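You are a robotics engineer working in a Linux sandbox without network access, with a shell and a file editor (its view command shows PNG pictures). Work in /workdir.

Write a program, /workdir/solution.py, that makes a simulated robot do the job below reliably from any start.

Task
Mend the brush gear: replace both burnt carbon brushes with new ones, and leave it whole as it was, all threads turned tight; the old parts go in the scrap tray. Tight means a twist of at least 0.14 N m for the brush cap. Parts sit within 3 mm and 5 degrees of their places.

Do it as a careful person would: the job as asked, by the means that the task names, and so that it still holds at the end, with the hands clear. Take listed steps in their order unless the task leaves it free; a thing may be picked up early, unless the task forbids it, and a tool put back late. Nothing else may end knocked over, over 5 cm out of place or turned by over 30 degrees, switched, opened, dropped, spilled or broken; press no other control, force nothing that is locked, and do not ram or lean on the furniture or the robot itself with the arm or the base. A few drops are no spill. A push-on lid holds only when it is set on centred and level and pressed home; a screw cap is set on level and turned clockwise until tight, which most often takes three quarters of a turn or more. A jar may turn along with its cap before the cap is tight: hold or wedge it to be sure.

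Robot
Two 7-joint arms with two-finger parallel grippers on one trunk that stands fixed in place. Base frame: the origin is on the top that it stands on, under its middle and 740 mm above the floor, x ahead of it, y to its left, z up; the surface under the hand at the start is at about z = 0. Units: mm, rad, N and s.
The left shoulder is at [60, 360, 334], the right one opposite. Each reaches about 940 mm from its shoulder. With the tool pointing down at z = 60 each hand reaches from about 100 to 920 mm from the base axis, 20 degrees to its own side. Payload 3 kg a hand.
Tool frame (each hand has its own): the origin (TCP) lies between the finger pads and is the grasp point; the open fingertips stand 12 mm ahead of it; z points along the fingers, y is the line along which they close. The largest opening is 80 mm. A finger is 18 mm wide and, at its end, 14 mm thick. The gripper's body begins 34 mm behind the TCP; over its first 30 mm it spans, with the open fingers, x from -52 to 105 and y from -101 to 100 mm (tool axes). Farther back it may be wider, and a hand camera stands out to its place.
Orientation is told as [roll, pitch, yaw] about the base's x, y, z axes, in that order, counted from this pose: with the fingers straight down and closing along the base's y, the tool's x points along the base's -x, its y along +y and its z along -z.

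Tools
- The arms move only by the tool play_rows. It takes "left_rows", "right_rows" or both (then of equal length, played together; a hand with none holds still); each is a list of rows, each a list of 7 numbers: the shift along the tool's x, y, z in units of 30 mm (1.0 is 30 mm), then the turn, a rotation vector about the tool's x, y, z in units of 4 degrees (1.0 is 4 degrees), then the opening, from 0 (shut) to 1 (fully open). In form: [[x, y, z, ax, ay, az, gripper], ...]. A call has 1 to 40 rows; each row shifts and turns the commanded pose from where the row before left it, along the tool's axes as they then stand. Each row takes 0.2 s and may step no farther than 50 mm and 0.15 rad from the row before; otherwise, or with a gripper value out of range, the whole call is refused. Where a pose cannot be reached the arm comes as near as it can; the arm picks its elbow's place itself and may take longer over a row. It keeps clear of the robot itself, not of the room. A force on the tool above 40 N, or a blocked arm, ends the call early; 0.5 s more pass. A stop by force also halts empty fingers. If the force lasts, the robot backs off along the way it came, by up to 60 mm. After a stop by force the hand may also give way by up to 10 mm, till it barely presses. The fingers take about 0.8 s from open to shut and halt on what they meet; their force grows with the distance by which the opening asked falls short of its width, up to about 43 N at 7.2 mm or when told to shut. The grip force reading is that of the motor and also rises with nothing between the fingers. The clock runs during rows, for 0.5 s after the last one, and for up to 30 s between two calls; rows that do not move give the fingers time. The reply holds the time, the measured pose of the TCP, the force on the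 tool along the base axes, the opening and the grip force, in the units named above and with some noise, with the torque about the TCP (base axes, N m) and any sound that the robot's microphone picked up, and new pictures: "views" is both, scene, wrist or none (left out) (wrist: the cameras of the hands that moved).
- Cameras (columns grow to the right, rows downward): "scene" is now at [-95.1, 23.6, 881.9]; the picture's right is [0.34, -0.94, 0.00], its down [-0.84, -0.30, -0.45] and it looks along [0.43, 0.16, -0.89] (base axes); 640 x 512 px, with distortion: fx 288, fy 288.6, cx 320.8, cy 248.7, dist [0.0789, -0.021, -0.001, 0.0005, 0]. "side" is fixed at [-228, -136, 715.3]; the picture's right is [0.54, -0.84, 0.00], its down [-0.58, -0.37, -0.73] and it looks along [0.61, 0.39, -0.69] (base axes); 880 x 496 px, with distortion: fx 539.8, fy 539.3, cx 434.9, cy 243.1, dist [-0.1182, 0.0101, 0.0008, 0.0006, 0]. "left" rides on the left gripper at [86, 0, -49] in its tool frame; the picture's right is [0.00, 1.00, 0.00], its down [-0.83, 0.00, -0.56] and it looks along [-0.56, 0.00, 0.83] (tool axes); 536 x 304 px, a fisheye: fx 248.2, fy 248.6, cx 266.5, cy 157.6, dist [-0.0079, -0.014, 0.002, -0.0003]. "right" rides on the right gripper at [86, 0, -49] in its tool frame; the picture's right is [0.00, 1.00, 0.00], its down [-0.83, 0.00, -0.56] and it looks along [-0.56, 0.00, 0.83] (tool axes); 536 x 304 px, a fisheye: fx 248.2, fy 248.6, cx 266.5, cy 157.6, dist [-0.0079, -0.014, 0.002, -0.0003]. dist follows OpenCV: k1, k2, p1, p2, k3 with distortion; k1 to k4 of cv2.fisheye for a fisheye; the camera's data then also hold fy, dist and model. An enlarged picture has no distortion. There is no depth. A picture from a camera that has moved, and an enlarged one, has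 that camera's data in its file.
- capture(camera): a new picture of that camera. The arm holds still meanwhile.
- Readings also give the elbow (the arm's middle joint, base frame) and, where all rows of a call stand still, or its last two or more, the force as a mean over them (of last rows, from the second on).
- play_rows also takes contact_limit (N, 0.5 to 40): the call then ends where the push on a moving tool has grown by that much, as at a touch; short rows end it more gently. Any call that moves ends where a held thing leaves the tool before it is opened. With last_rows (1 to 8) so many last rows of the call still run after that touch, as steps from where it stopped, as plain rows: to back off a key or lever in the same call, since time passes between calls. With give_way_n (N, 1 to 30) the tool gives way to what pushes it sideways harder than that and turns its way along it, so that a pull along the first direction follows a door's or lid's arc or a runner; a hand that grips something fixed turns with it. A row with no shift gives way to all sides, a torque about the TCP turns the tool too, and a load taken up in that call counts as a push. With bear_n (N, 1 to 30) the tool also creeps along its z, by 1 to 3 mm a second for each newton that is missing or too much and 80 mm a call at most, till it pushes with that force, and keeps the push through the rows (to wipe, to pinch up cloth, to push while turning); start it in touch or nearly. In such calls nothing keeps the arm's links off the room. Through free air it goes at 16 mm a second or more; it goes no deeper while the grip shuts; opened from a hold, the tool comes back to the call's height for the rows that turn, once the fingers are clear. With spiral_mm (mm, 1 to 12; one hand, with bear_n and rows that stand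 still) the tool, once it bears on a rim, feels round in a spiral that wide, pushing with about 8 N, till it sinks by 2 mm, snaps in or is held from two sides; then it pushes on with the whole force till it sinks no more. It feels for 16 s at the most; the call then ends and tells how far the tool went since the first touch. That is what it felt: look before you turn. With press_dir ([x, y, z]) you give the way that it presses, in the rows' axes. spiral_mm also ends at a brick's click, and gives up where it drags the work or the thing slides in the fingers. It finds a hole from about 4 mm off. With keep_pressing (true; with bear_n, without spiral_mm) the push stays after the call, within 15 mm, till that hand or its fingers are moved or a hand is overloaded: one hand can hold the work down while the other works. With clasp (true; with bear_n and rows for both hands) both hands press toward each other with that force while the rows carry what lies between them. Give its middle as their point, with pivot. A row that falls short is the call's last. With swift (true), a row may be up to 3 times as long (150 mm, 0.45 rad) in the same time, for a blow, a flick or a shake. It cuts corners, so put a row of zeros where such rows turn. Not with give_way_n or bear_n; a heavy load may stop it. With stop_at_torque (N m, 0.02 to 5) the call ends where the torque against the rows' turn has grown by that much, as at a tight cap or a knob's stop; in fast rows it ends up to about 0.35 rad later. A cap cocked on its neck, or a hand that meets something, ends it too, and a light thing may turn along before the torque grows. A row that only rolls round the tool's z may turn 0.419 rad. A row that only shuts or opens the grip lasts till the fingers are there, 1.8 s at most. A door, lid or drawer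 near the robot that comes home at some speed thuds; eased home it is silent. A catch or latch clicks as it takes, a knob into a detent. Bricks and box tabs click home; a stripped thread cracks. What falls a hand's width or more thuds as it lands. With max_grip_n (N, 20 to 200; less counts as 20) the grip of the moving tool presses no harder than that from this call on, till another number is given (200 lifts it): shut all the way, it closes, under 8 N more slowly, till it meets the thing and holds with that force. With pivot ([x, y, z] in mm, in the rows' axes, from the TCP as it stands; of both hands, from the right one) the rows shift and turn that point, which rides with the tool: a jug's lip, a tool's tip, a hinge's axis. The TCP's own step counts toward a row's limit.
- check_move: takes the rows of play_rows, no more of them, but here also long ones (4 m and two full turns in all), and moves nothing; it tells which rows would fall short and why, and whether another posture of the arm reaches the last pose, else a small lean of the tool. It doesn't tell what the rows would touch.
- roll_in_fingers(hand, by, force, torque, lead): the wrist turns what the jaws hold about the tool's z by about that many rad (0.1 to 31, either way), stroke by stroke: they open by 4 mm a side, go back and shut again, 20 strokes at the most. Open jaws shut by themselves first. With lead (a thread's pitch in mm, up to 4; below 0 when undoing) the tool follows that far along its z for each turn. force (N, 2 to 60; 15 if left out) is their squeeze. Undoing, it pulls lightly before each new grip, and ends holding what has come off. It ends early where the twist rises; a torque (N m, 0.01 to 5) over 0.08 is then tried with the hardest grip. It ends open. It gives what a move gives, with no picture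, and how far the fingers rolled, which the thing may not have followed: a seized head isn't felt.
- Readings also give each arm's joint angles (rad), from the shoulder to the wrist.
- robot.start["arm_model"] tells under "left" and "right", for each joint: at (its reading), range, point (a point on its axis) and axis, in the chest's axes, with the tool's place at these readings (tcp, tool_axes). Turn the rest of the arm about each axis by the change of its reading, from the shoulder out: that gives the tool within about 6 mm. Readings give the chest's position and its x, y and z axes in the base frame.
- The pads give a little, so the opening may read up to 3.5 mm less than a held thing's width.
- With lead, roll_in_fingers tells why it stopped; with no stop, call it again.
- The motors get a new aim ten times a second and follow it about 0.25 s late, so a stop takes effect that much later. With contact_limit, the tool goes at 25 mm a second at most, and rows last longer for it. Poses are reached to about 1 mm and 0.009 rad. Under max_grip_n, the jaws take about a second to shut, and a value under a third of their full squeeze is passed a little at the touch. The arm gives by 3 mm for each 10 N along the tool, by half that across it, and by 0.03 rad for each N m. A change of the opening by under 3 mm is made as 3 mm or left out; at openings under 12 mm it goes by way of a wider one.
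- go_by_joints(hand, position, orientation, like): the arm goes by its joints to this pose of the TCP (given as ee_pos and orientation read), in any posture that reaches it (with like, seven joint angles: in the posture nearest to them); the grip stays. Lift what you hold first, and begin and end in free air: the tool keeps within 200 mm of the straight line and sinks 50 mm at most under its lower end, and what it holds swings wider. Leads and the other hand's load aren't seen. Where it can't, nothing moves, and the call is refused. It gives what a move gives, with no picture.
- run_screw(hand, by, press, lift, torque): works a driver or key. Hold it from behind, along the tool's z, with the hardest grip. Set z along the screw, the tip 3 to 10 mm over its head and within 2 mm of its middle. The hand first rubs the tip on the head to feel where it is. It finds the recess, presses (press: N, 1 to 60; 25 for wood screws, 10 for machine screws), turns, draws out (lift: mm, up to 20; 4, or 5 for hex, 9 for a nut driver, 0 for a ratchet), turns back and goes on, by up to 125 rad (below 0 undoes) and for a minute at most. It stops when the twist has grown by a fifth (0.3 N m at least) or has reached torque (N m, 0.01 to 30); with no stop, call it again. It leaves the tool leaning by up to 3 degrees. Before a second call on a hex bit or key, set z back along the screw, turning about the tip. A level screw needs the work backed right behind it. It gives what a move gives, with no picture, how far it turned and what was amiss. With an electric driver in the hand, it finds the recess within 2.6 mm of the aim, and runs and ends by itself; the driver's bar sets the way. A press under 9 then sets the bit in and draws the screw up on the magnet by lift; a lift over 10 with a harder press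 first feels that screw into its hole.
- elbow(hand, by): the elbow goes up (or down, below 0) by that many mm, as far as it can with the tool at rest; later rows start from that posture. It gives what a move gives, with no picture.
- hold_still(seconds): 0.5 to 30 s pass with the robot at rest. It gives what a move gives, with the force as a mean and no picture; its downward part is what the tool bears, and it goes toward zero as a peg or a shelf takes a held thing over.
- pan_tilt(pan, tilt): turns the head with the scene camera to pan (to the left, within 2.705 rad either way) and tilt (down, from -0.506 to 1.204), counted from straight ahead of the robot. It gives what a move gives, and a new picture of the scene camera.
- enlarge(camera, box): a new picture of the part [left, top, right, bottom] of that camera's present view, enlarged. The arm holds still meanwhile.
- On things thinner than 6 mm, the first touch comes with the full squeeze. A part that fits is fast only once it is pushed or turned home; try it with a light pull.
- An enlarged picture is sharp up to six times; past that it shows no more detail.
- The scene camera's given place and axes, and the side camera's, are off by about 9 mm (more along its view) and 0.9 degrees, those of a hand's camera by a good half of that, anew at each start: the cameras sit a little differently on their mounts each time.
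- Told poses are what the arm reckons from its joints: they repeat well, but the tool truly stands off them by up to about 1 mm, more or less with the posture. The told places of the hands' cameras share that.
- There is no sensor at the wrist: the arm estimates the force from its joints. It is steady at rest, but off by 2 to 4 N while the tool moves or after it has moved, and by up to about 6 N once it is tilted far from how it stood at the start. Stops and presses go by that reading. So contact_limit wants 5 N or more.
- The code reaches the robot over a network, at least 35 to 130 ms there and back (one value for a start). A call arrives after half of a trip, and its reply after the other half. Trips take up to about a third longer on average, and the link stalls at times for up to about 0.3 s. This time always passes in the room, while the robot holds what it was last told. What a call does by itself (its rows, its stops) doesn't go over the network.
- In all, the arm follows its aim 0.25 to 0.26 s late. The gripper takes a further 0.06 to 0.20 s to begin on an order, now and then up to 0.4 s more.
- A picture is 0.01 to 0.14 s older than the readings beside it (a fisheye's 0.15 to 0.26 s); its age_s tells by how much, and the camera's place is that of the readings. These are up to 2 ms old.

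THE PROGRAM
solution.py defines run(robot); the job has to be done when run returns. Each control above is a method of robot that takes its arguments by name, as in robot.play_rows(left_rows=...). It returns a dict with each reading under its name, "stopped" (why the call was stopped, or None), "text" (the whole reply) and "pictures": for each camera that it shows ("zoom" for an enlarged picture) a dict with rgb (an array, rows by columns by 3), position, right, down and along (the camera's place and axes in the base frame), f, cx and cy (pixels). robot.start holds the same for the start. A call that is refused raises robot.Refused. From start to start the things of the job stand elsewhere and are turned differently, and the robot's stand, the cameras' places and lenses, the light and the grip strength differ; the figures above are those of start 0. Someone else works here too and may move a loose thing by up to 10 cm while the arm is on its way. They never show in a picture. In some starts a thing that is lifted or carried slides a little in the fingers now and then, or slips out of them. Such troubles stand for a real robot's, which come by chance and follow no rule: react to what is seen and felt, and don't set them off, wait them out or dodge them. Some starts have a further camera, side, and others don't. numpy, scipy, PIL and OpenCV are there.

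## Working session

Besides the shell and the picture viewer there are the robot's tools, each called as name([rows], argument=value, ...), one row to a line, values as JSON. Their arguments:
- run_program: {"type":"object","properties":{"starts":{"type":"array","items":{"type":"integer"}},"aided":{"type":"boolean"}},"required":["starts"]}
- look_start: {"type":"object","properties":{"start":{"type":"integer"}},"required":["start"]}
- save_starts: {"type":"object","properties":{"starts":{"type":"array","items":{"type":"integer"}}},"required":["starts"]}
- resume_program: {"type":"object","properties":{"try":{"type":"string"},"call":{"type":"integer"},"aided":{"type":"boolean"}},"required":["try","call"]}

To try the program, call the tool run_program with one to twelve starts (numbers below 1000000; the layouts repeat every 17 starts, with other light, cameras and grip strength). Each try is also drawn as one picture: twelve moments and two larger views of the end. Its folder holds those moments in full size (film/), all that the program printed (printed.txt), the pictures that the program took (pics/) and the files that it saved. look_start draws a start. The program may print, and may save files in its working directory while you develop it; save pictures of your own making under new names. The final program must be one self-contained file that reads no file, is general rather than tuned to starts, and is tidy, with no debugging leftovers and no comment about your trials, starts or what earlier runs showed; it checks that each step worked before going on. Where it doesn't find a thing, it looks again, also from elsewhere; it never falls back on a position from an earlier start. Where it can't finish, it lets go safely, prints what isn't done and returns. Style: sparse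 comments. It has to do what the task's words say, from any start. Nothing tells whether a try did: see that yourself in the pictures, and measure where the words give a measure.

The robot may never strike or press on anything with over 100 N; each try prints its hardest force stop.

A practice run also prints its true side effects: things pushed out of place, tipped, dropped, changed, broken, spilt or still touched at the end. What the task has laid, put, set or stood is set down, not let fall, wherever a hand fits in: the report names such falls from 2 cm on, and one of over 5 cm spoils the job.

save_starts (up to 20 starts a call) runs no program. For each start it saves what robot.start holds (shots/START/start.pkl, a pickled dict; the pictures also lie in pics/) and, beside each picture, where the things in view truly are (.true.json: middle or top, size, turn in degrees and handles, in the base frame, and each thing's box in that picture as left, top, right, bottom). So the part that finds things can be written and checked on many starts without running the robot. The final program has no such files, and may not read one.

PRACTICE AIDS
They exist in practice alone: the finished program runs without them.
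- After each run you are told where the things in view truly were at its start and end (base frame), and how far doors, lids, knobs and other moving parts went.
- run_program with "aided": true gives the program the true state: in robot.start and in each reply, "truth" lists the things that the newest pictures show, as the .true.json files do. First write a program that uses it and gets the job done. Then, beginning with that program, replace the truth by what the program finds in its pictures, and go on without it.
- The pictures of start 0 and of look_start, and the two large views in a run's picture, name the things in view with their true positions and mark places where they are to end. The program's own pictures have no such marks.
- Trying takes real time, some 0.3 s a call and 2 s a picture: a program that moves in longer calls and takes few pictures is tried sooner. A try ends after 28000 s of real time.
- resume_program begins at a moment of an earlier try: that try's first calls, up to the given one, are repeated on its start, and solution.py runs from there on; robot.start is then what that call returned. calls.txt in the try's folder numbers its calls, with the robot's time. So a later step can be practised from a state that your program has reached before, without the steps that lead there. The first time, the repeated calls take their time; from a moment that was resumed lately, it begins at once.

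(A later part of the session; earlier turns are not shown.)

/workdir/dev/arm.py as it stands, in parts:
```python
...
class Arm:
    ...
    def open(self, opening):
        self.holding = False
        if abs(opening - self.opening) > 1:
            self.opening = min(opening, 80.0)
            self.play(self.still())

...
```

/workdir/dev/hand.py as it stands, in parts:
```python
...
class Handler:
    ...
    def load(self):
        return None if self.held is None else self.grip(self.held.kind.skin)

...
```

```bash
cd /workdir && cat ev.sh mv.sh; grep -E "^(STEP|GLANCE|NOTE|LOST|FOUND|SEEN|    short)" runs/047_start63/log.txt | cut -c1-190 | head -90
```

```text
# ev.sh run from-pattern [n] : events
grep -v '^ ' runs/$1/log.txt | sed -n "/$2/,\$p" | sed 's/z\[ *-\?0\. *-\?0\. *100\.\]//g; s/  */ /g; s/\.0\b//g' | cut -c1-190 | head -${3:-30}
# mv.sh run t0 t1 : all lines between two times
awk -v a=$2 -v b=$3 '/^  t/{t=substr($1,2)+0} t>=a&&t<=b' runs/$1/log.txt | grep -v '^    seed\|^  File\|^    [a-rt-z~^]' | sed 's/z\[ *-\?0\. *-\?0\. *100\.\]//g; s/  */ /g; s/\.0\b//g; s/(right hand)//; s/(the readings are from after the stop)//; s/hardest press.*: /HP /; s/tz[-0-9.]* //; s/contact_limit/cl/' | cut -c1-${4:-200}
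STEP finding the parts 0.0 call 0
SEEN scrap tray [485.3 213.4   0. ] yaw34.4 z[  0.   0. 100.] TRUE [484.0, 214.0, 15.0] yaw-146.0 tilt0 
SEEN new brush [406.7 158.1   6. ] yaw49.0 z[66. 75.  0.] TRUE [406.0, 158.0, 6.0] yaw85.0 tilt90 
SEEN new brush [297.7 248.8  23. ] yaw165.1 z[  0.   0. 100.] TRUE [296.0, 248.0, 23.0] yaw165.0 tilt0 
STEP standing the new brushes up 49.4 call 46
NOTE grips 0
NOTE grips 19
GLANCE 52 new brush [406.7 158.1   6. ] yaw49.0 z[66. 75.  0.] -> [407.4 159.2   6. ] yaw48.6 z[66. 75.  0.] 0.47 TRUE [406.0, 158.0, 6.0] yaw85.0 tilt90
    short [([156.0, 146.0, 16.0], 49, 48)] row 11, 12 (row 11: the arm would meet the robot's body; short by 7.0 mm and 0.506 rad; another posture of the arm reaches the las
    short [([156.0, 146.0, 16.0], 49, 48)] row 13, 14 (row 13: the arm would meet the robot's body; short by 7.0 mm and 0.506 rad; another posture of the arm reaches the las
    short [([174.0, 164.0, 16.0], 49, 48)] row 11, 12 (row 11: the arm would meet the robot's body; short by 9.0 mm and 0.646 rad; another posture of the arm reaches the las
    short [([174.0, 164.0, 16.0], 49, 48)] row 13, 14 (row 13: the arm would meet the robot's body; short by 9.0 mm and 0.646 rad; another posture of the arm reaches the las
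    short [([192.0, 200.0, 16.0], 49, 48)] row 10, 11, 12 (row 10: the arm would meet the robot's body; short by 4.0 mm and 0.279 rad; another posture of the arm reaches the
    short [([192.0, 200.0, 16.0], 49, 48)] row 12, 13, 14 (row 12: the arm would meet the robot's body; short by 4.0 mm and 0.279 rad; no clear posture reaches the last pose
    short [([162.0, 227.0, 16.0], 19, 48)] row 3, 4, 5, 6, 7, 8, 9, 10, 11, 12 (row 3: the arm would meet the robot's body; short by 44.0 mm and 0.087 rad; no clear posture 
    short [([162.0, 227.0, 16.0], 19, 48)] row 5, 6, 7, 8, 9, 10, 11, 12, 13, 14 (row 5: the arm would meet the robot's body; short by 23.0 mm and 0.0 rad; no clear posture 
    short [([180.0, 263.0, 16.0], 19, 48)] row 3, 4, 5, 6, 7, 8, 9, 10, 11, 12 (row 3: the arm would meet the robot's body; short by 47.0 mm and 0.087 rad; another posture o
    short [([180.0, 263.0, 16.0], 19, 48)] row 5, 6, 7, 8, 9, 10, 11, 12, 13, 14 (row 5: the arm would meet the robot's body; short by 45.0 mm and 0.0 rad; another posture o
    short [([217.0, 342.0, 16.0], -11, 48)] row 3, 4, 5, 8, 9, 10, 11, 12 (row 3: the arm would meet the robot's body; short by 9.0 mm and 0.035 rad; another posture of the a
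    short [([217.0, 342.0, 16.0], -11, 48)] row 6, 7, 10, 11, 12, 13, 14 (row 6: the arm would meet the robot's body; short by 14.0 mm and 0.0 rad; another posture of the arm
    short [([199.0, 324.0, 16.0], -11, 48)] row 3, 4, 5, 6, 7, 8, 9, 10, 11, 12 (row 3: the arm would meet the robot's body; short by 27.0 mm and 0.105 rad; another posture o
    short [([199.0, 324.0, 16.0], -11, 48)] row 6, 7, 8, 9, 10, 11, 12, 13, 14 (row 6: the arm would meet the robot's body; short by 33.0 mm and 0.0 rad; another posture of t
NOTE grips 146
GLANCE 85 new brush [297.7 248.8  23. ] yaw165.1 z[  0.   0. 100.] -> [296.7 248.4  23. ] yaw164.2 z[  0.   0. 100.] 0.74 TRUE [296.0, 248.0, 23.0] yaw165.0 tilt0
NOTE grips 0
NOTE grips 635
GLANCE 103 new brush [214. 202.   6.] yaw21.9 z[ 98. -20.   0.] -> [214.4 202.4   6. ] yaw-11.8 z[ 98. -20.   0.] 0.71 TRUE [213.0, 201.0, 6.0] yaw-12.0 tilt90
    short [([174.0, 164.0, 16.0], 48, 48)] row 10, 11 (row 10: the arm would meet the robot's body; short by 12.0 mm and 0.663 rad; another posture of the arm reaches the la
    short [([174.0, 164.0, 16.0], 48, 48)] row 14, 15 (row 14: the arm would meet the robot's body; short by 12.0 mm and 0.663 rad; another posture of the arm reaches the la
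    short [([192.0, 182.0, 16.0], 48, 48)] row 9, 10, 11 (row 9: the arm would meet the robot's body; short by 2.0 mm and 0.122 rad; another posture of the arm reaches the l
    short [([192.0, 182.0, 16.0], 48, 48)] row 13, 14, 15 (row 13: the arm would meet the robot's body; short by 2.0 mm and 0.122 rad; another posture of the arm reaches the
    short [([210.0, 200.0, 16.0], 48, 48)] row 9, 10, 11 (row 9: the arm would meet the robot's body; short by 4.0 mm and 0.244 rad; another posture of the arm reaches the l
    short [([210.0, 200.0, 16.0], 48, 48)] row 13, 14, 15 (row 13: the arm would meet the robot's body; short by 4.0 mm and 0.209 rad; another posture of the arm reaches the
    short [([156.0, 146.0, 16.0], 48, 48)] row 10, 11 (row 10: the arm would meet the robot's body; short by 9.0 mm and 0.506 rad; another posture of the arm reaches the las
    short [([156.0, 146.0, 16.0], 48, 48)] row 14, 15 (row 14: the arm would meet the robot's body; short by 9.0 mm and 0.506 rad; another posture of the arm reaches the las
    short [([180.0, 209.0, 16.0], 18, 48)] row 2, 3, 4, 5, 7, 8, 9, 10 (row 2: the arm would meet the robot's body; short by 17.0 mm and 0.175 rad; another posture of the ar
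    short [([180.0, 209.0, 16.0], 18, 48)] row 5, 6, 7, 8, 9, 10, 11, 12, 13, 14 (row 5: the arm would meet the robot's body; short by 12.0 mm and 0.0 rad; another posture o
    short [([234.0, 263.0, 16.0], 18, 48)] row 7, 8, 9, 10 (row 7: the arm would meet the other arm; short by 10.0 mm and 0.559 rad; another posture of the arm reaches the l
    short [([234.0, 263.0, 16.0], 18, 48)] row 11, 12, 13, 14 (row 11: the arm would meet the other arm; short by 10.0 mm and 0.559 rad; another posture of the arm reaches t
    short [([198.0, 227.0, 16.0], 18, 48)] row 2, 3, 4, 5, 7, 8, 9, 10 (row 2: the arm would meet the robot's body; short by 11.0 mm and 0.14 rad; another posture of the arm
    short [([198.0, 227.0, 16.0], 18, 48)] row 5, 6, 7, 8, 9, 10, 11, 12, 13, 14 (row 5: the arm would meet the robot's body; short by 11.0 mm and 0.0 rad; another posture o
    short [([216.0, 245.0, 16.0], 18, 48)] row 2, 3, 4, 5, 6, 7, 8, 9, 10 (row 2: the arm would meet the robot's body; short by 6.0 mm and 0.087 rad; another posture of the 
    short [([216.0, 245.0, 16.0], 18, 48)] row 5, 6, 7, 8, 9, 10, 11, 12, 13, 14 (row 5: the arm would meet the robot's body; short by 5.0 mm and 0.0 rad; another posture of
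    short [([271.0, 342.0, 16.0], -12, 48)] row 6, 7, 8, 9, 10 (row 6: the arm would meet the other arm; short by 3.0 mm and 0.122 rad; another posture of the arm reaches the
    short [([271.0, 342.0, 16.0], -12, 48)] row 9, 10, 11, 12, 13 (row 9: the arm would meet the other arm; short by 3.0 mm and 0.122 rad; another posture of the arm reaches 
    short [([162.0, 227.0, 16.0], 18, 48)] row 2, 3, 4, 5, 6, 7, 8, 9, 10 (row 2: the arm would meet the robot's body; short by 36.0 mm and 0.262 rad; no clear posture reach
    short [([162.0, 227.0, 16.0], 18, 48)] row 5, 6, 7, 8, 9, 10, 11, 12, 13, 14 (row 5: the arm would meet the robot's body; short by 37.0 mm and 0.0 rad; no clear posture 
    short [([180.0, 245.0, 16.0], 18, 48)] row 2, 3, 4, 5, 6, 7, 8, 9, 10 (row 2: the arm would meet the robot's body; short by 29.0 mm and 0.244 rad; another posture of the
    short [([180.0, 245.0, 16.0], 18, 48)] row 5, 6, 7, 8, 9, 10, 11, 12, 13, 14 (row 5: the arm would meet the robot's body; short by 36.0 mm and 0.0 rad; another posture o
    short [([235.0, 306.0, 16.0], -12, 48)] row 5, 6, 7, 8, 9, 10 (row 5: the arm would meet the other arm; short by 4.0 mm and 0.192 rad; another posture of the arm reaches 
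    short [([235.0, 306.0, 16.0], -12, 48)] row 8, 9, 10, 11, 12, 13 (row 8: the arm would meet the other arm; short by 4.0 mm and 0.192 rad; another posture of the arm reach
    short [([198.0, 263.0, 16.0], 18, 48)] row 2, 3, 4, 5, 6, 7, 8, 9, 10 (row 2: the arm would meet the robot's body; short by 25.0 mm and 0.209 rad; another posture of the
    short [([198.0, 263.0, 16.0], 18, 48)] row 5, 6, 7, 8, 9, 10, 11, 12, 13, 14 (row 5: the arm would meet the robot's body; short by 31.0 mm and 0.0 rad; another posture o
    short [([235.0, 342.0, 16.0], -12, 48)] row 2, 3, 4, 5, 6, 7, 8, 9, 10 (row 2: the arm would meet the robot's body; short by 9.0 mm and 0.0 rad; another posture of the ar
    short [([235.0, 342.0, 16.0], -12, 48)] row 5, 6, 7, 8, 9, 10, 11, 12, 13 (row 5: the arm would meet the robot's body; short by 13.0 mm and 0.0 rad; another posture of th
    short [([217.0, 324.0, 16.0], -12, 48)] row 2, 3, 4, 5, 6, 7, 8, 9, 10 (row 2: the arm would meet the other arm; short by 48.0 mm and 0.0 rad; another posture of the arm 
    short [([217.0, 324.0, 16.0], -12, 48)] row 5, 6, 7, 8, 9, 10, 11, 12, 13 (row 5: the arm would meet the robot's body; short by 25.0 mm and 0.0 rad; another posture of th
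    short [([162.0, 263.0, 16.0], 18, 48)] row 2, 3, 4, 5, 6, 7, 8, 9, 10 (row 2: the arm would meet the robot's body; short by 51.0 mm and 0.297 rad; no clear posture reach
    short [([162.0, 263.0, 16.0], 18, 48)] row 5, 6, 7, 8, 9, 10, 11, 12, 13, 14 (row 5: the arm would meet the robot's body; short by 68.0 mm and 0.0 rad; no clear posture 
    short [([180.0, 281.0, 16.0], 18, 48)] row 2, 3, 4, 5, 6, 7, 8, 9, 10 (row 2: the arm would meet the robot's body; short by 48.0 mm and 0.279 rad; another posture of the
    short [([180.0, 281.0, 16.0], 18, 48)] row 5, 6, 7, 8, 9, 10, 11, 12, 13, 14 (row 5: the arm would meet the robot's body; short by 64.0 mm and 0.0 rad; another posture o
    short [([217.0, 360.0, 16.0], -12, 48)] row 3, 4, 5, 6, 7, 8, 9, 10, 11 (row 3: the arm would meet the other arm; short by 81.0 mm and 0.0 rad; another posture of the arm
    short [([217.0, 360.0, 16.0], -12, 48)] row 5, 6, 7, 8, 9, 10, 11, 12, 13 (row 5: the arm would meet the robot's body; short by 47.0 mm and 0.0 rad; another posture of th
NOTE grips 1
    short [([175.0, 152.0, 16.0], 168, 48)] row 5, 6, 7, 8 (row 5: the arm would meet the other arm; short by 10.0 mm and 0.593 rad; no clear posture reaches the last pose fr
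    short [([175.0, 152.0, 16.0], 168, 48)] row 10 (row 10: the arm would meet the robot's body; short by 28.0 mm and 0.0 rad; another posture of the arm reaches the last pos
    short [([175.0, 152.0, 16.0], 168, 48)] row 5, 6, 7, 8, 9, 10 (row 5: the arm would meet the other arm; short by 0.0 mm and 0.244 rad; another posture of the arm reaches 
NOTE grips 331
GLANCE 164 new brush [196. 148.   6.] yaw-12.4 z[-98.  20.   0.] -> [198.6 147.7   6. ] yaw168.2 z[-98.  21.   0.] 0.71 TRUE [198.0, 146.0, 6.0] yaw168.0 tilt90
    short [([174.0, 164.0, 16.0], 48, 48)] row 15, 16 (row 15: the arm would meet the robot's body; short by 11.0 mm and 0.663 rad; another posture of the arm reaches the la
    short [([174.0, 164.0, 16.0], 48, 48)] row 18, 19, 20 (row 18: the arm would meet the robot's body; short by 1.0 mm and 0.07 rad; another posture of the arm reaches the 
    short [([192.0, 182.0, 16.0], 48, 48)] row 14, 15, 16 (row 14: the arm would meet the other arm; short by 3.0 mm and 0.175 rad; another posture of the arm reaches the la
    short [([192.0, 182.0, 16.0], 48, 48)] row 18, 19, 20 (row 18: the arm would meet the robot's body; short by 2.0 mm and 0.122 rad; another posture of the arm reaches the
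    short [([210.0, 200.0, 16.0], 48, 48)] row 14, 15, 16 (row 14: the arm would meet the robot's body; short by 4.0 mm and 0.227 rad; another posture of the arm reaches the
    short [([210.0, 200.0, 16.0], 48, 48)] row 18, 19, 20 (row 18: the arm would meet the robot's body; short by 4.0 mm and 0.227 rad; another posture of the arm reaches the
    short [([156.0, 146.0, 16.0], 48, 48)] row 15, 16 (row 15: the arm would meet the robot's body; short by 9.0 mm and 0.524 rad; another posture of the arm reaches the las
    short [([156.0, 146.0, 16.0], 48, 48)] row 19, 20 (row 19: the arm would meet the robot's body; short by 9.0 mm and 0.524 rad; another posture of the arm reaches the las
    short [([180.0, 209.0, 16.0], 18, 48)] row 7, 8, 9, 10, 11, 13, 14, 15, 16 (row 7: the arm would meet the robot's body; short by 5.0 mm and 0.262 rad; another posture of
    short [([180.0, 209.0, 16.0], 18, 48)] row 10, 11, 12, 13, 14, 15, 16, 17, 18, 19 (row 10: the arm would meet the robot's body; short by 9.0 mm and 0.0 rad; another post
    short [([234.0, 263.0, 16.0], 18, 48)] row 13, 14, 15, 16 (row 13: the arm would meet the robot's body; short by 5.0 mm and 0.262 rad; another posture of the arm reaches
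    short [([234.0, 263.0, 16.0], 18, 48)] row 16, 17, 18, 19 (row 16: the arm would meet the robot's body; short by 5.0 mm and 0.279 rad; another posture of the arm reaches
    short [([198.0, 227.0, 16.0], 18, 48)] row 7, 8, 9, 10, 11, 13, 14, 15, 16 (row 7: the arm would meet the robot's body; short by 4.0 mm and 0.192 rad; another posture of
    short [([198.0, 227.0, 16.0], 18, 48)] row 10, 11, 12, 13, 14, 15, 16, 17, 18, 19 (row 10: the arm would meet the robot's body; short by 8.0 mm and 0.0 rad; another post
    short [([271.0, 342.0, 16.0], -12, 48)] row 11, 12, 13, 14, 15 (row 11: the arm would meet the other arm; short by 3.0 mm and 0.192 rad; another posture of the arm reache
    short [([271.0, 342.0, 16.0], -12, 48)] row 13, 14, 15, 16, 17 (row 13: the arm would meet the other arm; short by 3.0 mm and 0.192 rad; another posture of the arm reache
    short [([216.0, 245.0, 16.0], 18, 48)] row 7, 8, 9, 10, 13, 14, 15, 16 (row 7: the arm would meet the robot's body; short by 2.0 mm and 0.07 rad; another posture of the 
    short [([216.0, 245.0, 16.0], 18, 48)] row 11, 12, 13, 14, 16, 17, 18, 19 (row 11: the arm would meet the robot's body; short by 74.0 mm and 0.0 rad; another posture of 
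    short [([162.0, 227.0, 16.0], 18, 48)] row 7, 8, 9, 10, 11, 12, 13, 14, 15, 16 (row 7: the arm would meet the robot's body; short by 12.0 mm and 0.506 rad; no clear post
    short [([162.0, 227.0, 16.0], 18, 48)] row 10, 11, 12, 13, 14, 15, 16, 17, 18, 19 (row 10: the arm would meet the robot's body; short by 36.0 mm and 0.0 rad; no clear po
    short [([235.0, 306.0, 16.0], -12, 48)] row 10, 11, 12, 13, 14, 15 (row 10: the arm would meet the other arm; short by 2.0 mm and 0.122 rad; another posture of the arm re
```

```bash
cd /workdir && grep -E "^(STEP|GLANCE|NOTE|LOST|FOUND|SEEN|REVIEWED|    short)" runs/047_start84/log.txt | cut -c1-200 | tail -30; tail -30 runs/047_start84/log.txt | cut -c1-160
```

```text
STEP finding the parts 0.0 call 0
SEEN scrap tray [486.8 161.4   0. ] yaw50.9 z[  0.   0. 100.] TRUE [487.0, 162.0, 15.0] yaw-129.0 tilt0 
SEEN new brush [326.3 -25.   23. ] yaw-0.2 z[  0.   0. 100.] TRUE [326.0, -24.0, 23.0] yaw0.0 tilt0 
SEEN new brush [154.7 130.1  23. ] yaw51.2 z[  0.   0. 100.] TRUE [154.0, 131.0, 23.0] yaw-133.0 tilt0 
STEP standing the new brushes up 53.8 call 47
STEP taking off the guard 53.8 call 47
STEP unscrewing cap 1 90.8 call 64
STEP unscrewing cap 2 155.7 call 102
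STEP scrapping burnt brush 1 224.1 call 140
GLANCE 153 scrap tray [486.8 161.4   0. ] yaw50.9 z[  0.   0. 100.] -> [488.5 159.6   0. ] yaw50.9 z[  0.   0. 100.] 0.77 TRUE [487.0, 162.0, 15.0] yaw-129.0 tilt0
GLANCE 161 burnt brush [472.1 139.4  27. ] yaw45.0 z[ -0.   0. 100.] -> [472.2 138.5  27. ] yaw45.4 z[  0.   0. 100.] 0.61 TRUE [471.0, 140.0, 27.0] yaw-135.0 tilt0
STEP scrapping burnt brush 2 249.3 call 161
GLANCE 173 scrap tray [488.5 159.6   0. ] yaw50.9 z[  0.   0. 100.] -> [489.2 160.1   0. ] yaw50.9 z[  0.   0. 100.] 0.77 TRUE [487.0, 163.0, 15.0] yaw-129.0 tilt0
GLANCE 181 burnt brush [505.6 180.2  27. ] yaw45.0 z[ -0.  -0. 100.] -> [505.9 179.   27. ] yaw45.2 z[  0.   0. 100.] 0.51 TRUE [505.0, 181.0, 27.0] yaw-135.0 tilt0
STEP fitting new brush 1 274.6 call 181
NOTE grips 2
GLANCE 188 new brush [326.3 -25.   23. ] yaw-0.2 z[  0.   0. 100.] -> [325.7 -24.7  23. ] yaw0.7 z[  0.   0. 100.] 0.55 TRUE [326.0, -24.0, 23.0] yaw0.0 tilt0
NOTE LOST a part has slipped from the fingers
LOST new brush [325.4 -24.5 125.7] yaw0.7 z[ -0.  -0. 100.] TRUE [326.0, -24.0, 23.0] yaw0.0 tilt0 
NOTE on seat 0.07592823838072929 2
FOUND new brush [353.5  -5.5   6. ] yaw163.0 z[69. 73.  0.] TRUE [354.0, -4.0, 6.0] yaw-93.0 tilt90 
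NOTE review brush cap [ 268. -104.   14.] 0.6766707654391787
NOTE grips 0
NOTE grips 0
NOTE grips 0
    seed new brush 0@260,174:0.20>0.08
    seed new brush 0@254,147:0.17>0.09
    seed new brush 0@248,129:0.16>0.08
    seed new brush 1@353,-9:0.72>0.52
FOUND new brush [353.5  -5.5   6. ] yaw163.0 z[69. 73.  0.] TRUE [354.0, -4.0, 6.0] yaw-93.0 tilt90 
NOTE review brush cap [ 268. -104.   14.] 0.6766707654391787
NOTE grips 0
NOTE grips 0
NOTE grips 0
Traceback (most recent call last):
  File "solution.py", line 1835, in run
    step()
    ~~~~^^
  File "solution.py", line 1766, in fit_brush
    self.mount(brush, push_in, rad(25))
    ~~~~~~~~~~^^^^^^^^^^^^^^^^^^^^^^^^^
  File "solution.py", line 1740, in mount
    self.insist(thing, persist)
    ~~~~~~~~~~~^^^^^^^^^^^^^^^^
  File "solution.py", line 1519, in insist
    return action()
  File "solution.py", line 1732, in persist
    self.fetch(thing, lean)
    ~~~~~~~~~~^^^^^^^^^^^^^
  File "solution.py", line 1508, in fetch
    raise Trouble(f"the hand cannot get at a {thing.kind.name}")
<run_path>.Trouble: the hand cannot get at a new brush

  t331.2 n1 p[275.1 -23.  250.7] y-28.3 p-0.0 w80.0 f[ 0.1 -1.1 -0.6] tz0.0 e[  30. -371.  659.] j0.2 
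  t332.2 n1 p[275.1 -23.  260.2] y-28.3 p-0.0 w80.0 f[-0.4  0.6  0.1] tz-0.08 e[  27. -375.  659.] j0.2 
```

```bash
cd /workdir && cat dev/room.py dev/shapes.py; cat dev/v4.py dev/t32.py dev/t35.py | cut -c1-220
```

```text
CELL, TALL, LOW, LEAFLET_SLOPE = 3.0, 400.0, 34.0, 1.85
LEVELS = (300, 260, 220, 190, 160, 130, 110, 90, 75, 60, 50, 40, 32, 25, 18, 12, 6, 0)
PALM = np.array([(x, y, z) for x, z in ((-32, -90), (-28, -60), (-21, -34), (-7, -34), (7, -34), (21, -34), (28, -60), (32, -90))
                 for y in np.linspace(-101, 101, 18)]
                + [(x, y, z) for x, z in ((-53, -80), (-53, -62), (-53, -44), (-41, -44), (-31, -44), (45, -80), (58, -74),
                                          (72, -62), (84, -50), (96, -48), (105, -57), (112, -68), (108, -84))
                   for y in (-19, -6, 6, 19)]
                + [(r * math.cos(a), r * math.sin(a), z) for r, z in ((60, -115), (60, -150), (60, -185), (60, -230), (60, -280))
                   for a in np.radians(np.arange(0, 360, 15))], float)
WRIST_JOINT = np.array([rot_z(a) @ [88, 0, 0] for a in np.radians(np.arange(0, 360, 20))])
TIP = np.array([(x, y, 12) for x in range(-9, 10, 3) for y in (0, 4, 7, 10, 14)], float)
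SHANK = np.array([(x, y, z) for x in range(-10, 11, 4)
                  for y, z in ((4, 2), (14, 2), (4, -7), (16, -7), (9, -16), (20, -16), (24, -25), (28, -33))], float)


class Thing:
    """A loose thing: where it rests (None while it is held or lost), and its seat in the gear if it has one."""

    def __init__(self, kind, pose, seat=None):
        self.kind, self.pose, self.seat = kind, pose, seat

    @property
    def seated(self):
        return self.seat is not None and (abs(self.pose.p - self.seat.p) < (6, 6, 15)).all()


class Room:
    """The gear, the loose things of the job, and a bound on the height of everything else."""

    def __init__(self, gear, tint, shoulder):
        self.gear, self.tint, self.shoulder, self.things = gear, tint, shoulder, []
        self.holders = [gear * flat(u, 0, 0, 0) for u in HOLDERS]
        self.cells = grid(-200, 950, -500, 800, CELL, 0)
        # What is not seen counts as tall behind the gear, where the leaflets stand, but not round the arm's own foot.
        behind = (gear.local(self.cells)[..., 1] < PLATE[2]) & (np.linalg.norm(self.cells[..., :2] - shoulder, axis=-1) > 280)
        self.bound = np.where(behind, TALL, LOW).astype(np.float32)
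        self.bound[self.on_plate(self.cells, 4)] = 0

    def add(self, kind, pose, seat=None):
        self.things.append(Thing(kind, pose, seat))
        return self.things[-1]

    def on_plate(self, pts, grow=0.0):
        return over(FRAME[0], self.gear, pts, grow)

    def floor(self, pts):
        """The height at which a thing would rest."""
        floor = np.maximum(PLATE_TOP * self.on_plate(pts), DECK_TOP * over(FRAME[1], self.gear, pts))
        for tray in self.things:
            if tray.kind is TRAY and tray.pose is not None:
                floor = np.maximum(floor, TRAY_FLOOR * over(TRAY.shape[0], tray.pose, pts))
        return floor

    def solids(self, but=None):
        loose = [(t.kind.shape, t.pose) for t in self.things if t.pose is not None and t is not but]
        return [(FRAME, self.gear)] + [(HOLDER, pose) for pose in self.holders] + loose

    def prepare(self, views, but=None):
        """Marks in each view its colours and what the known things hide."""
        for view in views:
            paint(view, self.tint)
            view.depth, view.levels = depth_of(view, self.solids(but)), {1: view}
        return views

    def carve(self, view):
        """Lowers the bound wherever the view sees through to the bare table or to a known thing."""
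        free = depth_of(view, self.solids(), 2.5)
        free[free > 9e3] = 0
        small = [(t.kind.shape, t.pose) for t in self.things if t.pose is not None and t.kind.size < 35 and t.pose.p[2] < 40]
        free[bare_table(view, self.tint) | (depth_of(view, small, 5) < 9e3)] = 1e4
        free = cv2.erode(free * view.clear, np.ones((2, 2)))
        cells = np.nonzero(self.bound > 0)
        pts, low = self.cells[cells], self.bound[cells]
        for z in LEVELS:
            left = np.flatnonzero(low > z)
            at = pts[left] + z * UP
            far = view.pose.local(at)[:, 2]
            low[left[(far > 20) & (far < 900) & (far < sample(free, view.project(at), cv2.INTER_NEAREST))]] = z
        self.bound[cells] = low

    def trim_leaflet(self):
        """Finds the foot of the leaflet that leans back behind the gear, and bounds the heights by its slope."""
        at = self.gear.local(self.cells)[..., :2]
        near = (abs(at - (130, -175)) < (200, 110)).all(-1)
        lines = []
        for a in np.radians(np.arange(-24, 25)):
            back = (at - (130, 0)) @ vec(math.sin(a), -math.cos(a))
            row = (back[near] / CELL).astype(int).clip(0)
            bare = np.bincount(row, self.bound[near] == 0) / np.maximum(np.bincount(row), 100)
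            edge = np.correlate(bare, np.r_[np.full(4, 1 / 4), np.full(8, -1 / 8)])
            lines.append((edge.max(), back - (edge.argmax() + 4) * CELL))
        edge, back = max(lines, key=lambda line: line[0])
        if edge > 0.6:
            card = np.where(at[..., 0] < 340, np.maximum(LOW, LEAFLET_SLOPE * (back + 6)), TALL)
            self.bound = np.minimum(self.bound, card).astype(np.float32)

    def index(self, pts):
        at = np.round((pts[..., :2] - self.cells[0, 0, :2]) / CELL).astype(np.int32)
        return np.clip(at, 0, np.array(self.bound.shape) - 1)

    def heights(self, but=None):
        top = self.bound.copy()
        for shape, pose in self.solids(but):
            for part in shape:
                box, layer = pose(part.corners), np.zeros_like(top)
                cv2.fillConvexPoly(layer, cv2.convexHull(self.index(box)[:, ::-1].astype(np.int32)), float(box[:, 2].max()))
                top = np.maximum(top, layer)
        return top

    def gauge(self, opening, load=None, but=None, margin=0):
        """A function that tells how far the hand and its load are above everything at a goal."""
        top = self.heights(but)
        tips, shanks = (np.vstack([(pts + [0, opening / 2, 0]) * [1, side, 1] for side in (-1, 1)]) for pts in (TIP, SHANK))
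        sets = [(tips, margin), (shanks, margin + 3), (PALM, margin + 8)] + ([] if load is None else [(load, margin + 3)])
        sets = [(pts, cv2.dilate(top, disc(grow))) for pts, grow in sets]
        under_arm = cv2.dilate(top, disc(45))

        def gap(goal):
            pose = tool(goal)
            back = np.r_[self.shoulder - goal[:2], 0] / math.dist(self.shoulder, goal[:2])
            joint = pose(WRIST + WRIST_JOINT[WRIST_JOINT @ pose.R.T @ back > 0]) - 60 * UP
            parts = [(pose(pts), under) for pts, under in sets] + [(np.r_[joint, joint + 80 * back + 50 * UP], under_arm)]
            return min((at[:, 2] - under[tuple(self.index(at).T)]).min() for at, under in parts)

        return gap

    def open_places(self):
        """Places on the bare table, and the room round each."""
        room = cv2.distanceTransform((self.heights() < 1).astype(np.uint8), cv2.DIST_L2, 5)[::6, ::6] * CELL
        return self.cells[::6, ::6][room > 0], room[room > 0]


def over(part, pose, pts, grow=0.0):
    at = pose.local(pts)[..., :2]
    return ((at > part.corners.min(0)[:2] - grow) & (at < part.corners.max(0)[:2] + grow)).all(-1)


def disc(radius):
    return cv2.getStructuringElement(cv2.MORPH_ELLIPSE, (2 * round(max(0, radius) / CELL) + 1,) * 2)


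class Kind:
    """A sort of loose thing: its parts, how it can rest, and across which widths and where along its z it is held."""

    def __init__(self, name, shape, rests, period, step, widths=(), holds=(0,)):
        self.name, self.shape, self.rests, self.period, self.step = name, shape, rests, period, step
        self.widths, self.holds, self.hold = widths, holds, holds[0]
        self.corners = np.vstack([part.corners for part in shape])
        self.skin = np.vstack([self.corners] + [part.skin[:, 0] for part in shape])
        self.size = np.linalg.norm(np.ptp(self.corners, axis=0)) / 2

    def resting(self, x, y, floor, yaw, rest=np.eye(3)):
        R = rot_z(yaw) @ rest
        return Pose((x, y, floor - (self.corners @ R[2]).min()), R)


ALL, HALF, FULL = "top side foot crease", math.pi, 2 * math.pi
ON_END, ON_FACE, ON_EDGE, ON_HEAD = np.eye(3), rotvec([0, HALF / 2, 0]), rotvec([HALF / 2, 0, 0]), rotvec([HALF, 0, 0])
ASLANT = [ON_FACE @ rot_z(rad(roll)) for roll in (-50, 50)]

# The gear's frame lies on the table under the middle of the guard; x points away from the rotor.
PLATE = (-213.6, 115.3, -59.2, 55.3)
PLATE_TOP, DECK_TOP, NECK_TOP, TRAY_FLOOR = 8.0, 74.0, 88.0, 4.0
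HOLDERS, BRUSH_SEAT, CAP_SEAT, GUARD_SEAT, CAP_LEAD = (35.0, -35.0), 81.0, 94.0, 93.4, 2.0
FRAME = [block(*PLATE, 0, PLATE_TOP), block(-63.5, 63.5, -54.6, 27.8, 65, DECK_TOP),
         block(-210, -63, -28, 28, 8, 70, ""), block(63, 99, -20, 20, 8, 64, ""), block(-56, 56, -50, 20, 8, 65, ""),
         block(-56, -42, -51, -37, DECK_TOP, 80, ""), block(42, 56, -51, -37, DECK_TOP, 80, "")]
HOLDER = [drum(0, 18.5, DECK_TOP, 80, "top crease"), drum(0, 14.5, 80, NECK_TOP, "top"),
          block(-6.5, 6.5, -10.5, 10.5, NECK_TOP - 1, NECK_TOP, "top crease", None, 1.0)]


def guard_at(z):
    return [block(-58.5, 58.5, -23.5, 23.5, z - 19.4, z + 19.4, ALL, "brass"), block(-22, 22, -7, 7, z + 18.6, z + 40.6, "", "brass")]


def brush_of(body, head):
    return [block(-6, 6, -10, 10, -23, 20.6, "top side foot", body), block(-6, 6, -10, 10, 20.6, 23, ALL, head, 2)]


GUARD = Kind("guard", guard_at(0), [ON_END, ON_EDGE], (HALF, FULL), 3, (43.7, 13.4), [36.6])
CAP = Kind("brush cap", [drum(0, 18.8, -14, 11.5, "top side foot", "dark"), drum(0, 17, 11.5, 14, "top crease"),
                         drum(0, 15, -14, -13, "foot crease")], [ON_END, ON_FACE, ON_HEAD], (0, FULL, 0), 2, (37, 37), [6, 0, -6])
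NEW, BURNT = (Kind(name, brush_of(*colours), [ON_END, ON_FACE, ON_EDGE, *ASLANT], (HALF, *[FULL] * 4), 1.5, (11.8, 19.8),
                   [21, *range(-16, 17, 4)])
              for name, *colours in (("new brush", "dark", "brass"), ("burnt brush", "rust", "soot")))
WALLS = [(-64, 64, 47, 49), (-64, 64, -49, -47), (67, 69, -44, 44), (-69, -67, -44, 44)]
TRAY = Kind("scrap tray", [block(-66, 66, -46, 46, 0, TRAY_FLOOR, "foot", "red", 6)]
            + [block(*wall, TRAY_FLOOR, 30, "top", None, 6) for wall in WALLS], [ON_END], (HALF,), 4)
GEAR = FRAME + guard_at(GUARD_SEAT)
import sys; sys.path.insert(0,'/workdir/dev')
from off import *
from k1 import loadk
KINDS={k.name:k for k in (GUARD,CAP,NEW,BURNT,TRAY)}
def room_of(run, step):
    K=loadk(run); b=[d for d in K if 'bound' in d][0]; d=[d for d in K if d['what']=='step' and d['name']==step][0]
    room=Room(Pose(*d['gear']),d['tint'],vec(60,-360)); room.bound=np.minimum(room.bound,b['bound']).astype(np.float32)
    for n,p in d['things']: room.add(KINDS[n],p and Pose(*p))
    return room
def gmap(room,k=1.0):
    h=room.heights(); pts=room.gear(grid(-300,400,-330,330,1.5/k,0)); i=room.index(pts); h=h[i[...,0],i[...,1]].T[::-1]
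    img=cv2.applyColorMap((np.sqrt(np.clip(h/300,0,1))*255).astype(np.uint8),cv2.COLORMAP_TURBO); img[h==0]=255
    return img
if __name__=='__main__':
    tile([gmap(room_of(f'/workdir/runs/016_start{s}','fitting new brush 2')) for s in (12,14,15,16)],4)
from sim import *
def at_event(run, what, n=-1):
    K=loadk(run); d=[d for d in K if d['what']==what][n]; b=[d for d in K if 'bound' in d][0]
    h=Handler(FakeRobot()); room=room_at(d); room.bound=b['bound'].astype(np.float32); h.room=room
    h.arm.shortfalls=lambda *g:[False]; h.arm.at=Pose(*d['at']); h.arm.axes=h.arm.at.R
    return h
if __name__=='__main__':
  ims=[]
  for s in (4,10,11):
    h=at_event(f'/workdir/runs/037_start{s}','found')
    cap=[t for t in h.room.things if t.kind is CAP and lying(t.pose)][0]
    ims.append(gmap(h.room))
    for name in ('slanted_grips','level_grips'):
        for cost,goal in getattr(h,name)(cap):
            if abs(goal[4])>0.3 and name[0]=='l' or cost>0.3: continue
            op=2*round(spanned(cap,goal)/2)+12
            print(s,name,round(cost,1),goal[:3],np.degrees(goal[3:]),op,round(leeway(h.room.gauge(op,but=cap),goal),1),round(h.arm.roll_margin(goal),2),round(h.arm.strain(goal)))
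  tile(ims,3)
from t32 import *
# simulate the erecting of a lying brush in crowded rooms, without the robot
import off
runs=sorted(glob.glob('/workdir/runs/03[56]_*')+glob.glob('/workdir/runs/040_*'))
def hold(h,t,grips):
    plan=h.plan_grip(t,grips)
    if plan is None: return False
    _,goal,_=plan; arm=h.arm; arm.at=tool(goal); arm.axes=arm.at.R; arm.joints=[0]*6+[arm.heading(goal)-goal[3]]; arm.width=spanned(t,goal)
    h.held,h.grip,t.pose=t,arm.at.inv()*t.pose,None
    h.askew=False; LOG.append(f'take {t.kind.name[:5]} p{math.degrees(goal[4]):.0f}')
    return True
def put(h,pose):
    g=h.goal_for(pose); t=h.held; arm=h.arm
    t.pose=t.kind.resting(*pose.p[:2],0,0,squared(pose.R,UP)); h.held=None
    arm.at=tool(backed(g,40)); arm.axes=arm.at.R; arm.joints=[0]*6+[arm.heading(g)-g[3]]
    LOG.append(f'put@{pose.p[0]:.0f},{pose.p[1]:.0f}'); return True
rng=np.random.default_rng(int(sys.argv[1])); kind=sys.argv[2]
for r in runs[int(sys.argv[1])%2::2]:
    try: h=handler(r,'fitting new brush 1' if kind=='b' else 'screwing on cap 1')
    except IndexError: continue
    for t in h.room.things:
        if t.kind is GUARD: t.pose.p[2]=19.4
        if t.kind is not TRAY and h.room.on_plate(t.pose.p) and t.pose.p[2]>70: t.seat=t.pose
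    h.arm.shortfalls=lambda *g:[max(h.arm.strain(x) for x in g[-2:])>60]
    h.take=lambda t,g:hold(h,t,g); h.set_down=lambda p:put(h,p)
    b=[t for t in h.room.things if t.kind is (NEW if kind=='b' else CAP)][0]
    top=h.room.heights(b)
    while True:
        at=b.pose.p[:2]+rng.normal(0,35,2); p=b.kind.resting(*at,0,rng.uniform(0,7),b.kind.rests[rng.integers(1,3)])
        if top[tuple(h.room.index(p(b.kind.skin)).T)].max()<1: break
    b.pose=p; LOG.clear(); t0=time.time()
    try: h.fetch(b,rad(25)*(kind=='b')); res='OK'
    except Trouble as e: res=str(e)
    print(r[-11:],p.p.round(),res,f'{time.time()-t0:.0f}s',' '.join(LOG),flush=True)
```

View /workdir/runs/047_start84/film.png

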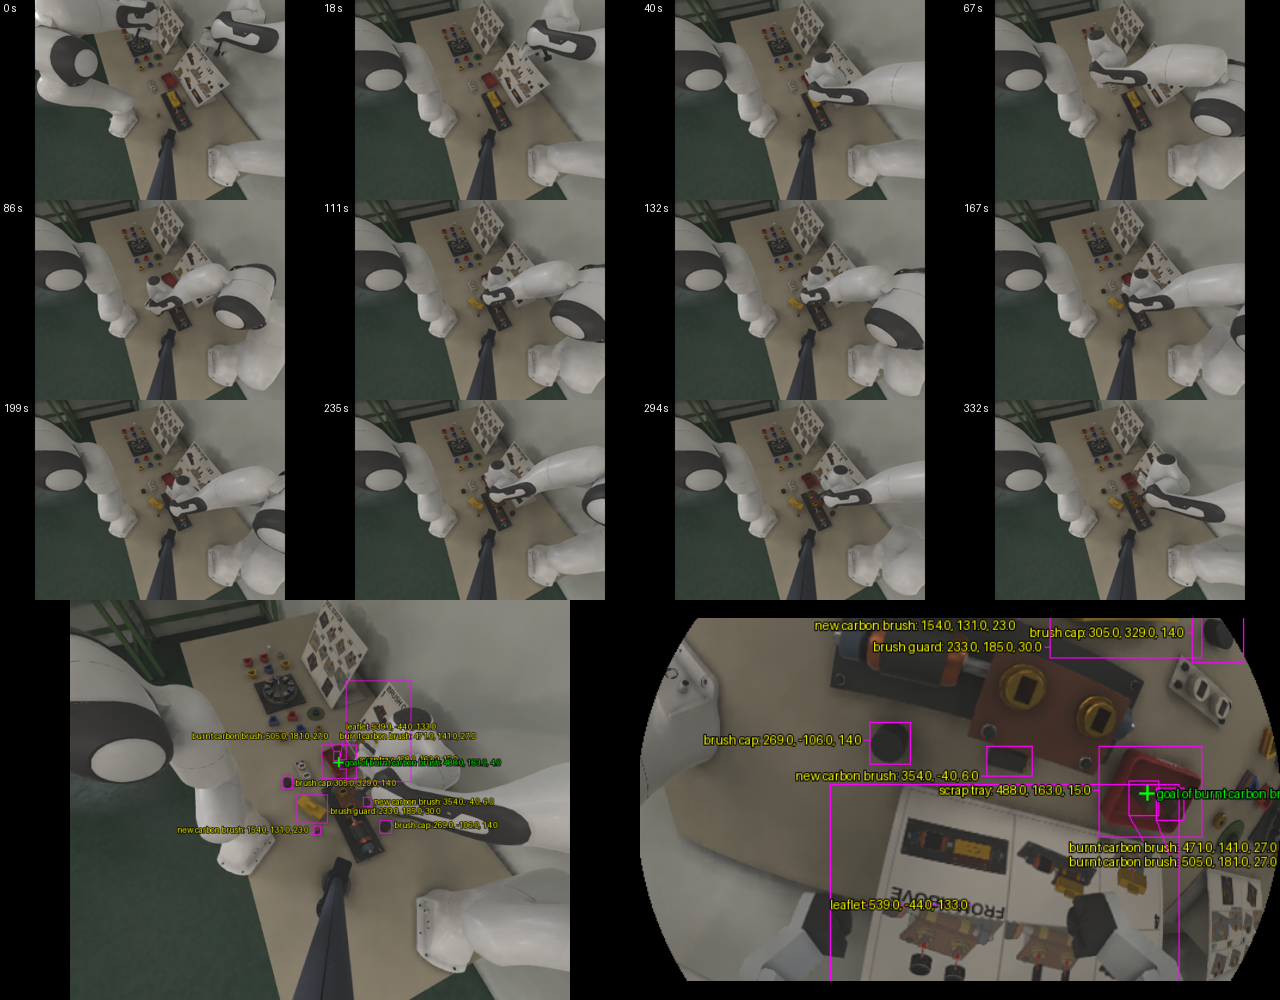

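```bash
cd /workdir && python - <<'E'
import pickle,glob,numpy as np
np.set_printoptions(suppress=True,precision=3,linewidth=200)
s=pickle.load(open(sorted(glob.glob('shots/*/start.pkl'))[0],'rb'))
m=s['arm_model']['right']
for k in m: print(k,np.array(m[k]).tolist())
E
echo; grep -hE "^  t.* p4[0-9]\.[0-9] .*max_grip" runs/0{2,3,4}*/log.txt | sed 's/ f\[.*\] tz/ tz/; s/  */ /g' | cut -c1-100 | awk '{$1="";$2="";print}' | sort -k3 | head -70
```

```text
at [0.54542, 0.28135, 0.10263, 1.7291, -0.03107, 1.13254, 0.65712]
range [[-2.86234, 2.86234], [-1.72788, 1.72788], [-2.86234, 2.86234], [0.10472, 3.03687], [-2.86234, 2.86234], [-0.57596, 3.12414], [-3.64774, 2.07694]]
point [[60.0, -360.0, 0.0], [60.0, -360.0, 0.0], [135.0, -314.5, 303.6], [198.0, -266.4, 280.8], [502.5, -34.5, 192.7], [502.5, -34.5, 192.7], [572.2, 19.3, 85.7]]
axis [[0.0, 0.0, 1.0], [-0.5188, 0.8549, 0.0], [0.2373, 0.144, 0.9607], [-0.6003, 0.7993, 0.0285], [0.7168, 0.5534, -0.4241], [-0.611, 0.7916, 0.0003], [0.0001, 0.0005, -1.0]]
slides [False, False, False, False, False, False, False]
tcp [572.2, 19.3, -14.3]
tool_axes [[-1.0, -0.0003, -0.0001], [-0.0003, 1.0, 0.0005], [0.0001, 0.0005, -1.0]]

  p[154.9 144.3 15.3] y48.1 p48.0 w19.1 tz0.2 e[130. -74. 475.] j-0.1 {'max_grip_n': 200}
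  p[154.7 146.1 15.4] y49.0 p48.0 w19.0 tz-0.18 e[181. -90. 473.] {'max_grip_n': 200}
  p[227.9 218.2 15.4] y51.3 p48.0 w19.1 tz0.21 e[183. -61. 380.] {'max_grip_n': 200}
  p[161.4 179.9 15.5] y35.5 p48.0 w11.8 tz-0.15 e[ 225. -104. 452.] {'max_grip_n': 200}
  p[157. 145.4 15.5] y43.1 p48.0 w19.2 tz-0.05 e[ 264. -131. 447.] {'max_grip_n': 200} hard
  p[174.2 163.7 15.5] y48.4 p48.0 w19.1 tz0.17 e[169. -78. 457.] j0.1 {'max_grip_n': 200}
  p[205.8 196.7 15.8] y50.0 p48.0 w19.1 tz-0.18 e[219. -84. 404.] {'max_grip_n': 200}
  p[209.7 200.4 16.1] y52.4 p48.0 w19.3 tz0.65 e[177. -64. 405.] j0.1 {'max_grip_n': 200}
  p[241.6 228.7 55.2] y44.1 p48.0 w43.7 tz0.12 e[235. -87. 373.] {'max_grip_n': 200} hardes
  p[214.7 167.7 55.3] y180.0 p48.0 w45.3 tz0.37 e[ 174. -134. 541.] {'max_grip_n': 200}
  p[245.5 223.9 55.3] y44.3 p48.0 w43.7 tz-0.01 e[223. -84. 395.] {'max_grip_n': 200} harde
  p[248.2 220.5 55.4] y44.6 p48.0 w43.7 tz0.27 e[223. -83. 394.] {'max_grip_n': 200} hardes
  p[242.1 226.6 55.5] y44.0 p48.0 w43.7 tz0.17 e[226. -83. 385.] {'max_grip_n': 200} hardes
  p[246.1 223. 55.5] y44.4 p48.0 w43.7 tz0.09 e[224. -84. 392.] {'max_grip_n': 200} hardest
  p[249.6 220.4 55.7] y44.7 p48.0 w43.7 tz0.18 e[222. -83. 393.] {'max_grip_n': 200} hardes
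  p[176.2 148.3 55.7] y60.0 p48.0 w13.7 tz-0.01 e[ 241. -118. 458.] {'max_grip_n': 200}
  p[245.2 226.8 55.9] y44.1 p48.0 w43.7 tz0.26 e[224. -84. 393.] {'max_grip_n': 200} hardes
  p[247.1 221.8 55.9] y44.6 p48.0 w43.7 tz0.06 e[223. -83. 394.] {'max_grip_n': 200} hardes
  p[177.4 146.9 56.1] y60.0 p48.0 w13.7 tz-0.24 e[ 197. -101. 479.] {'max_grip_n': 200}
```

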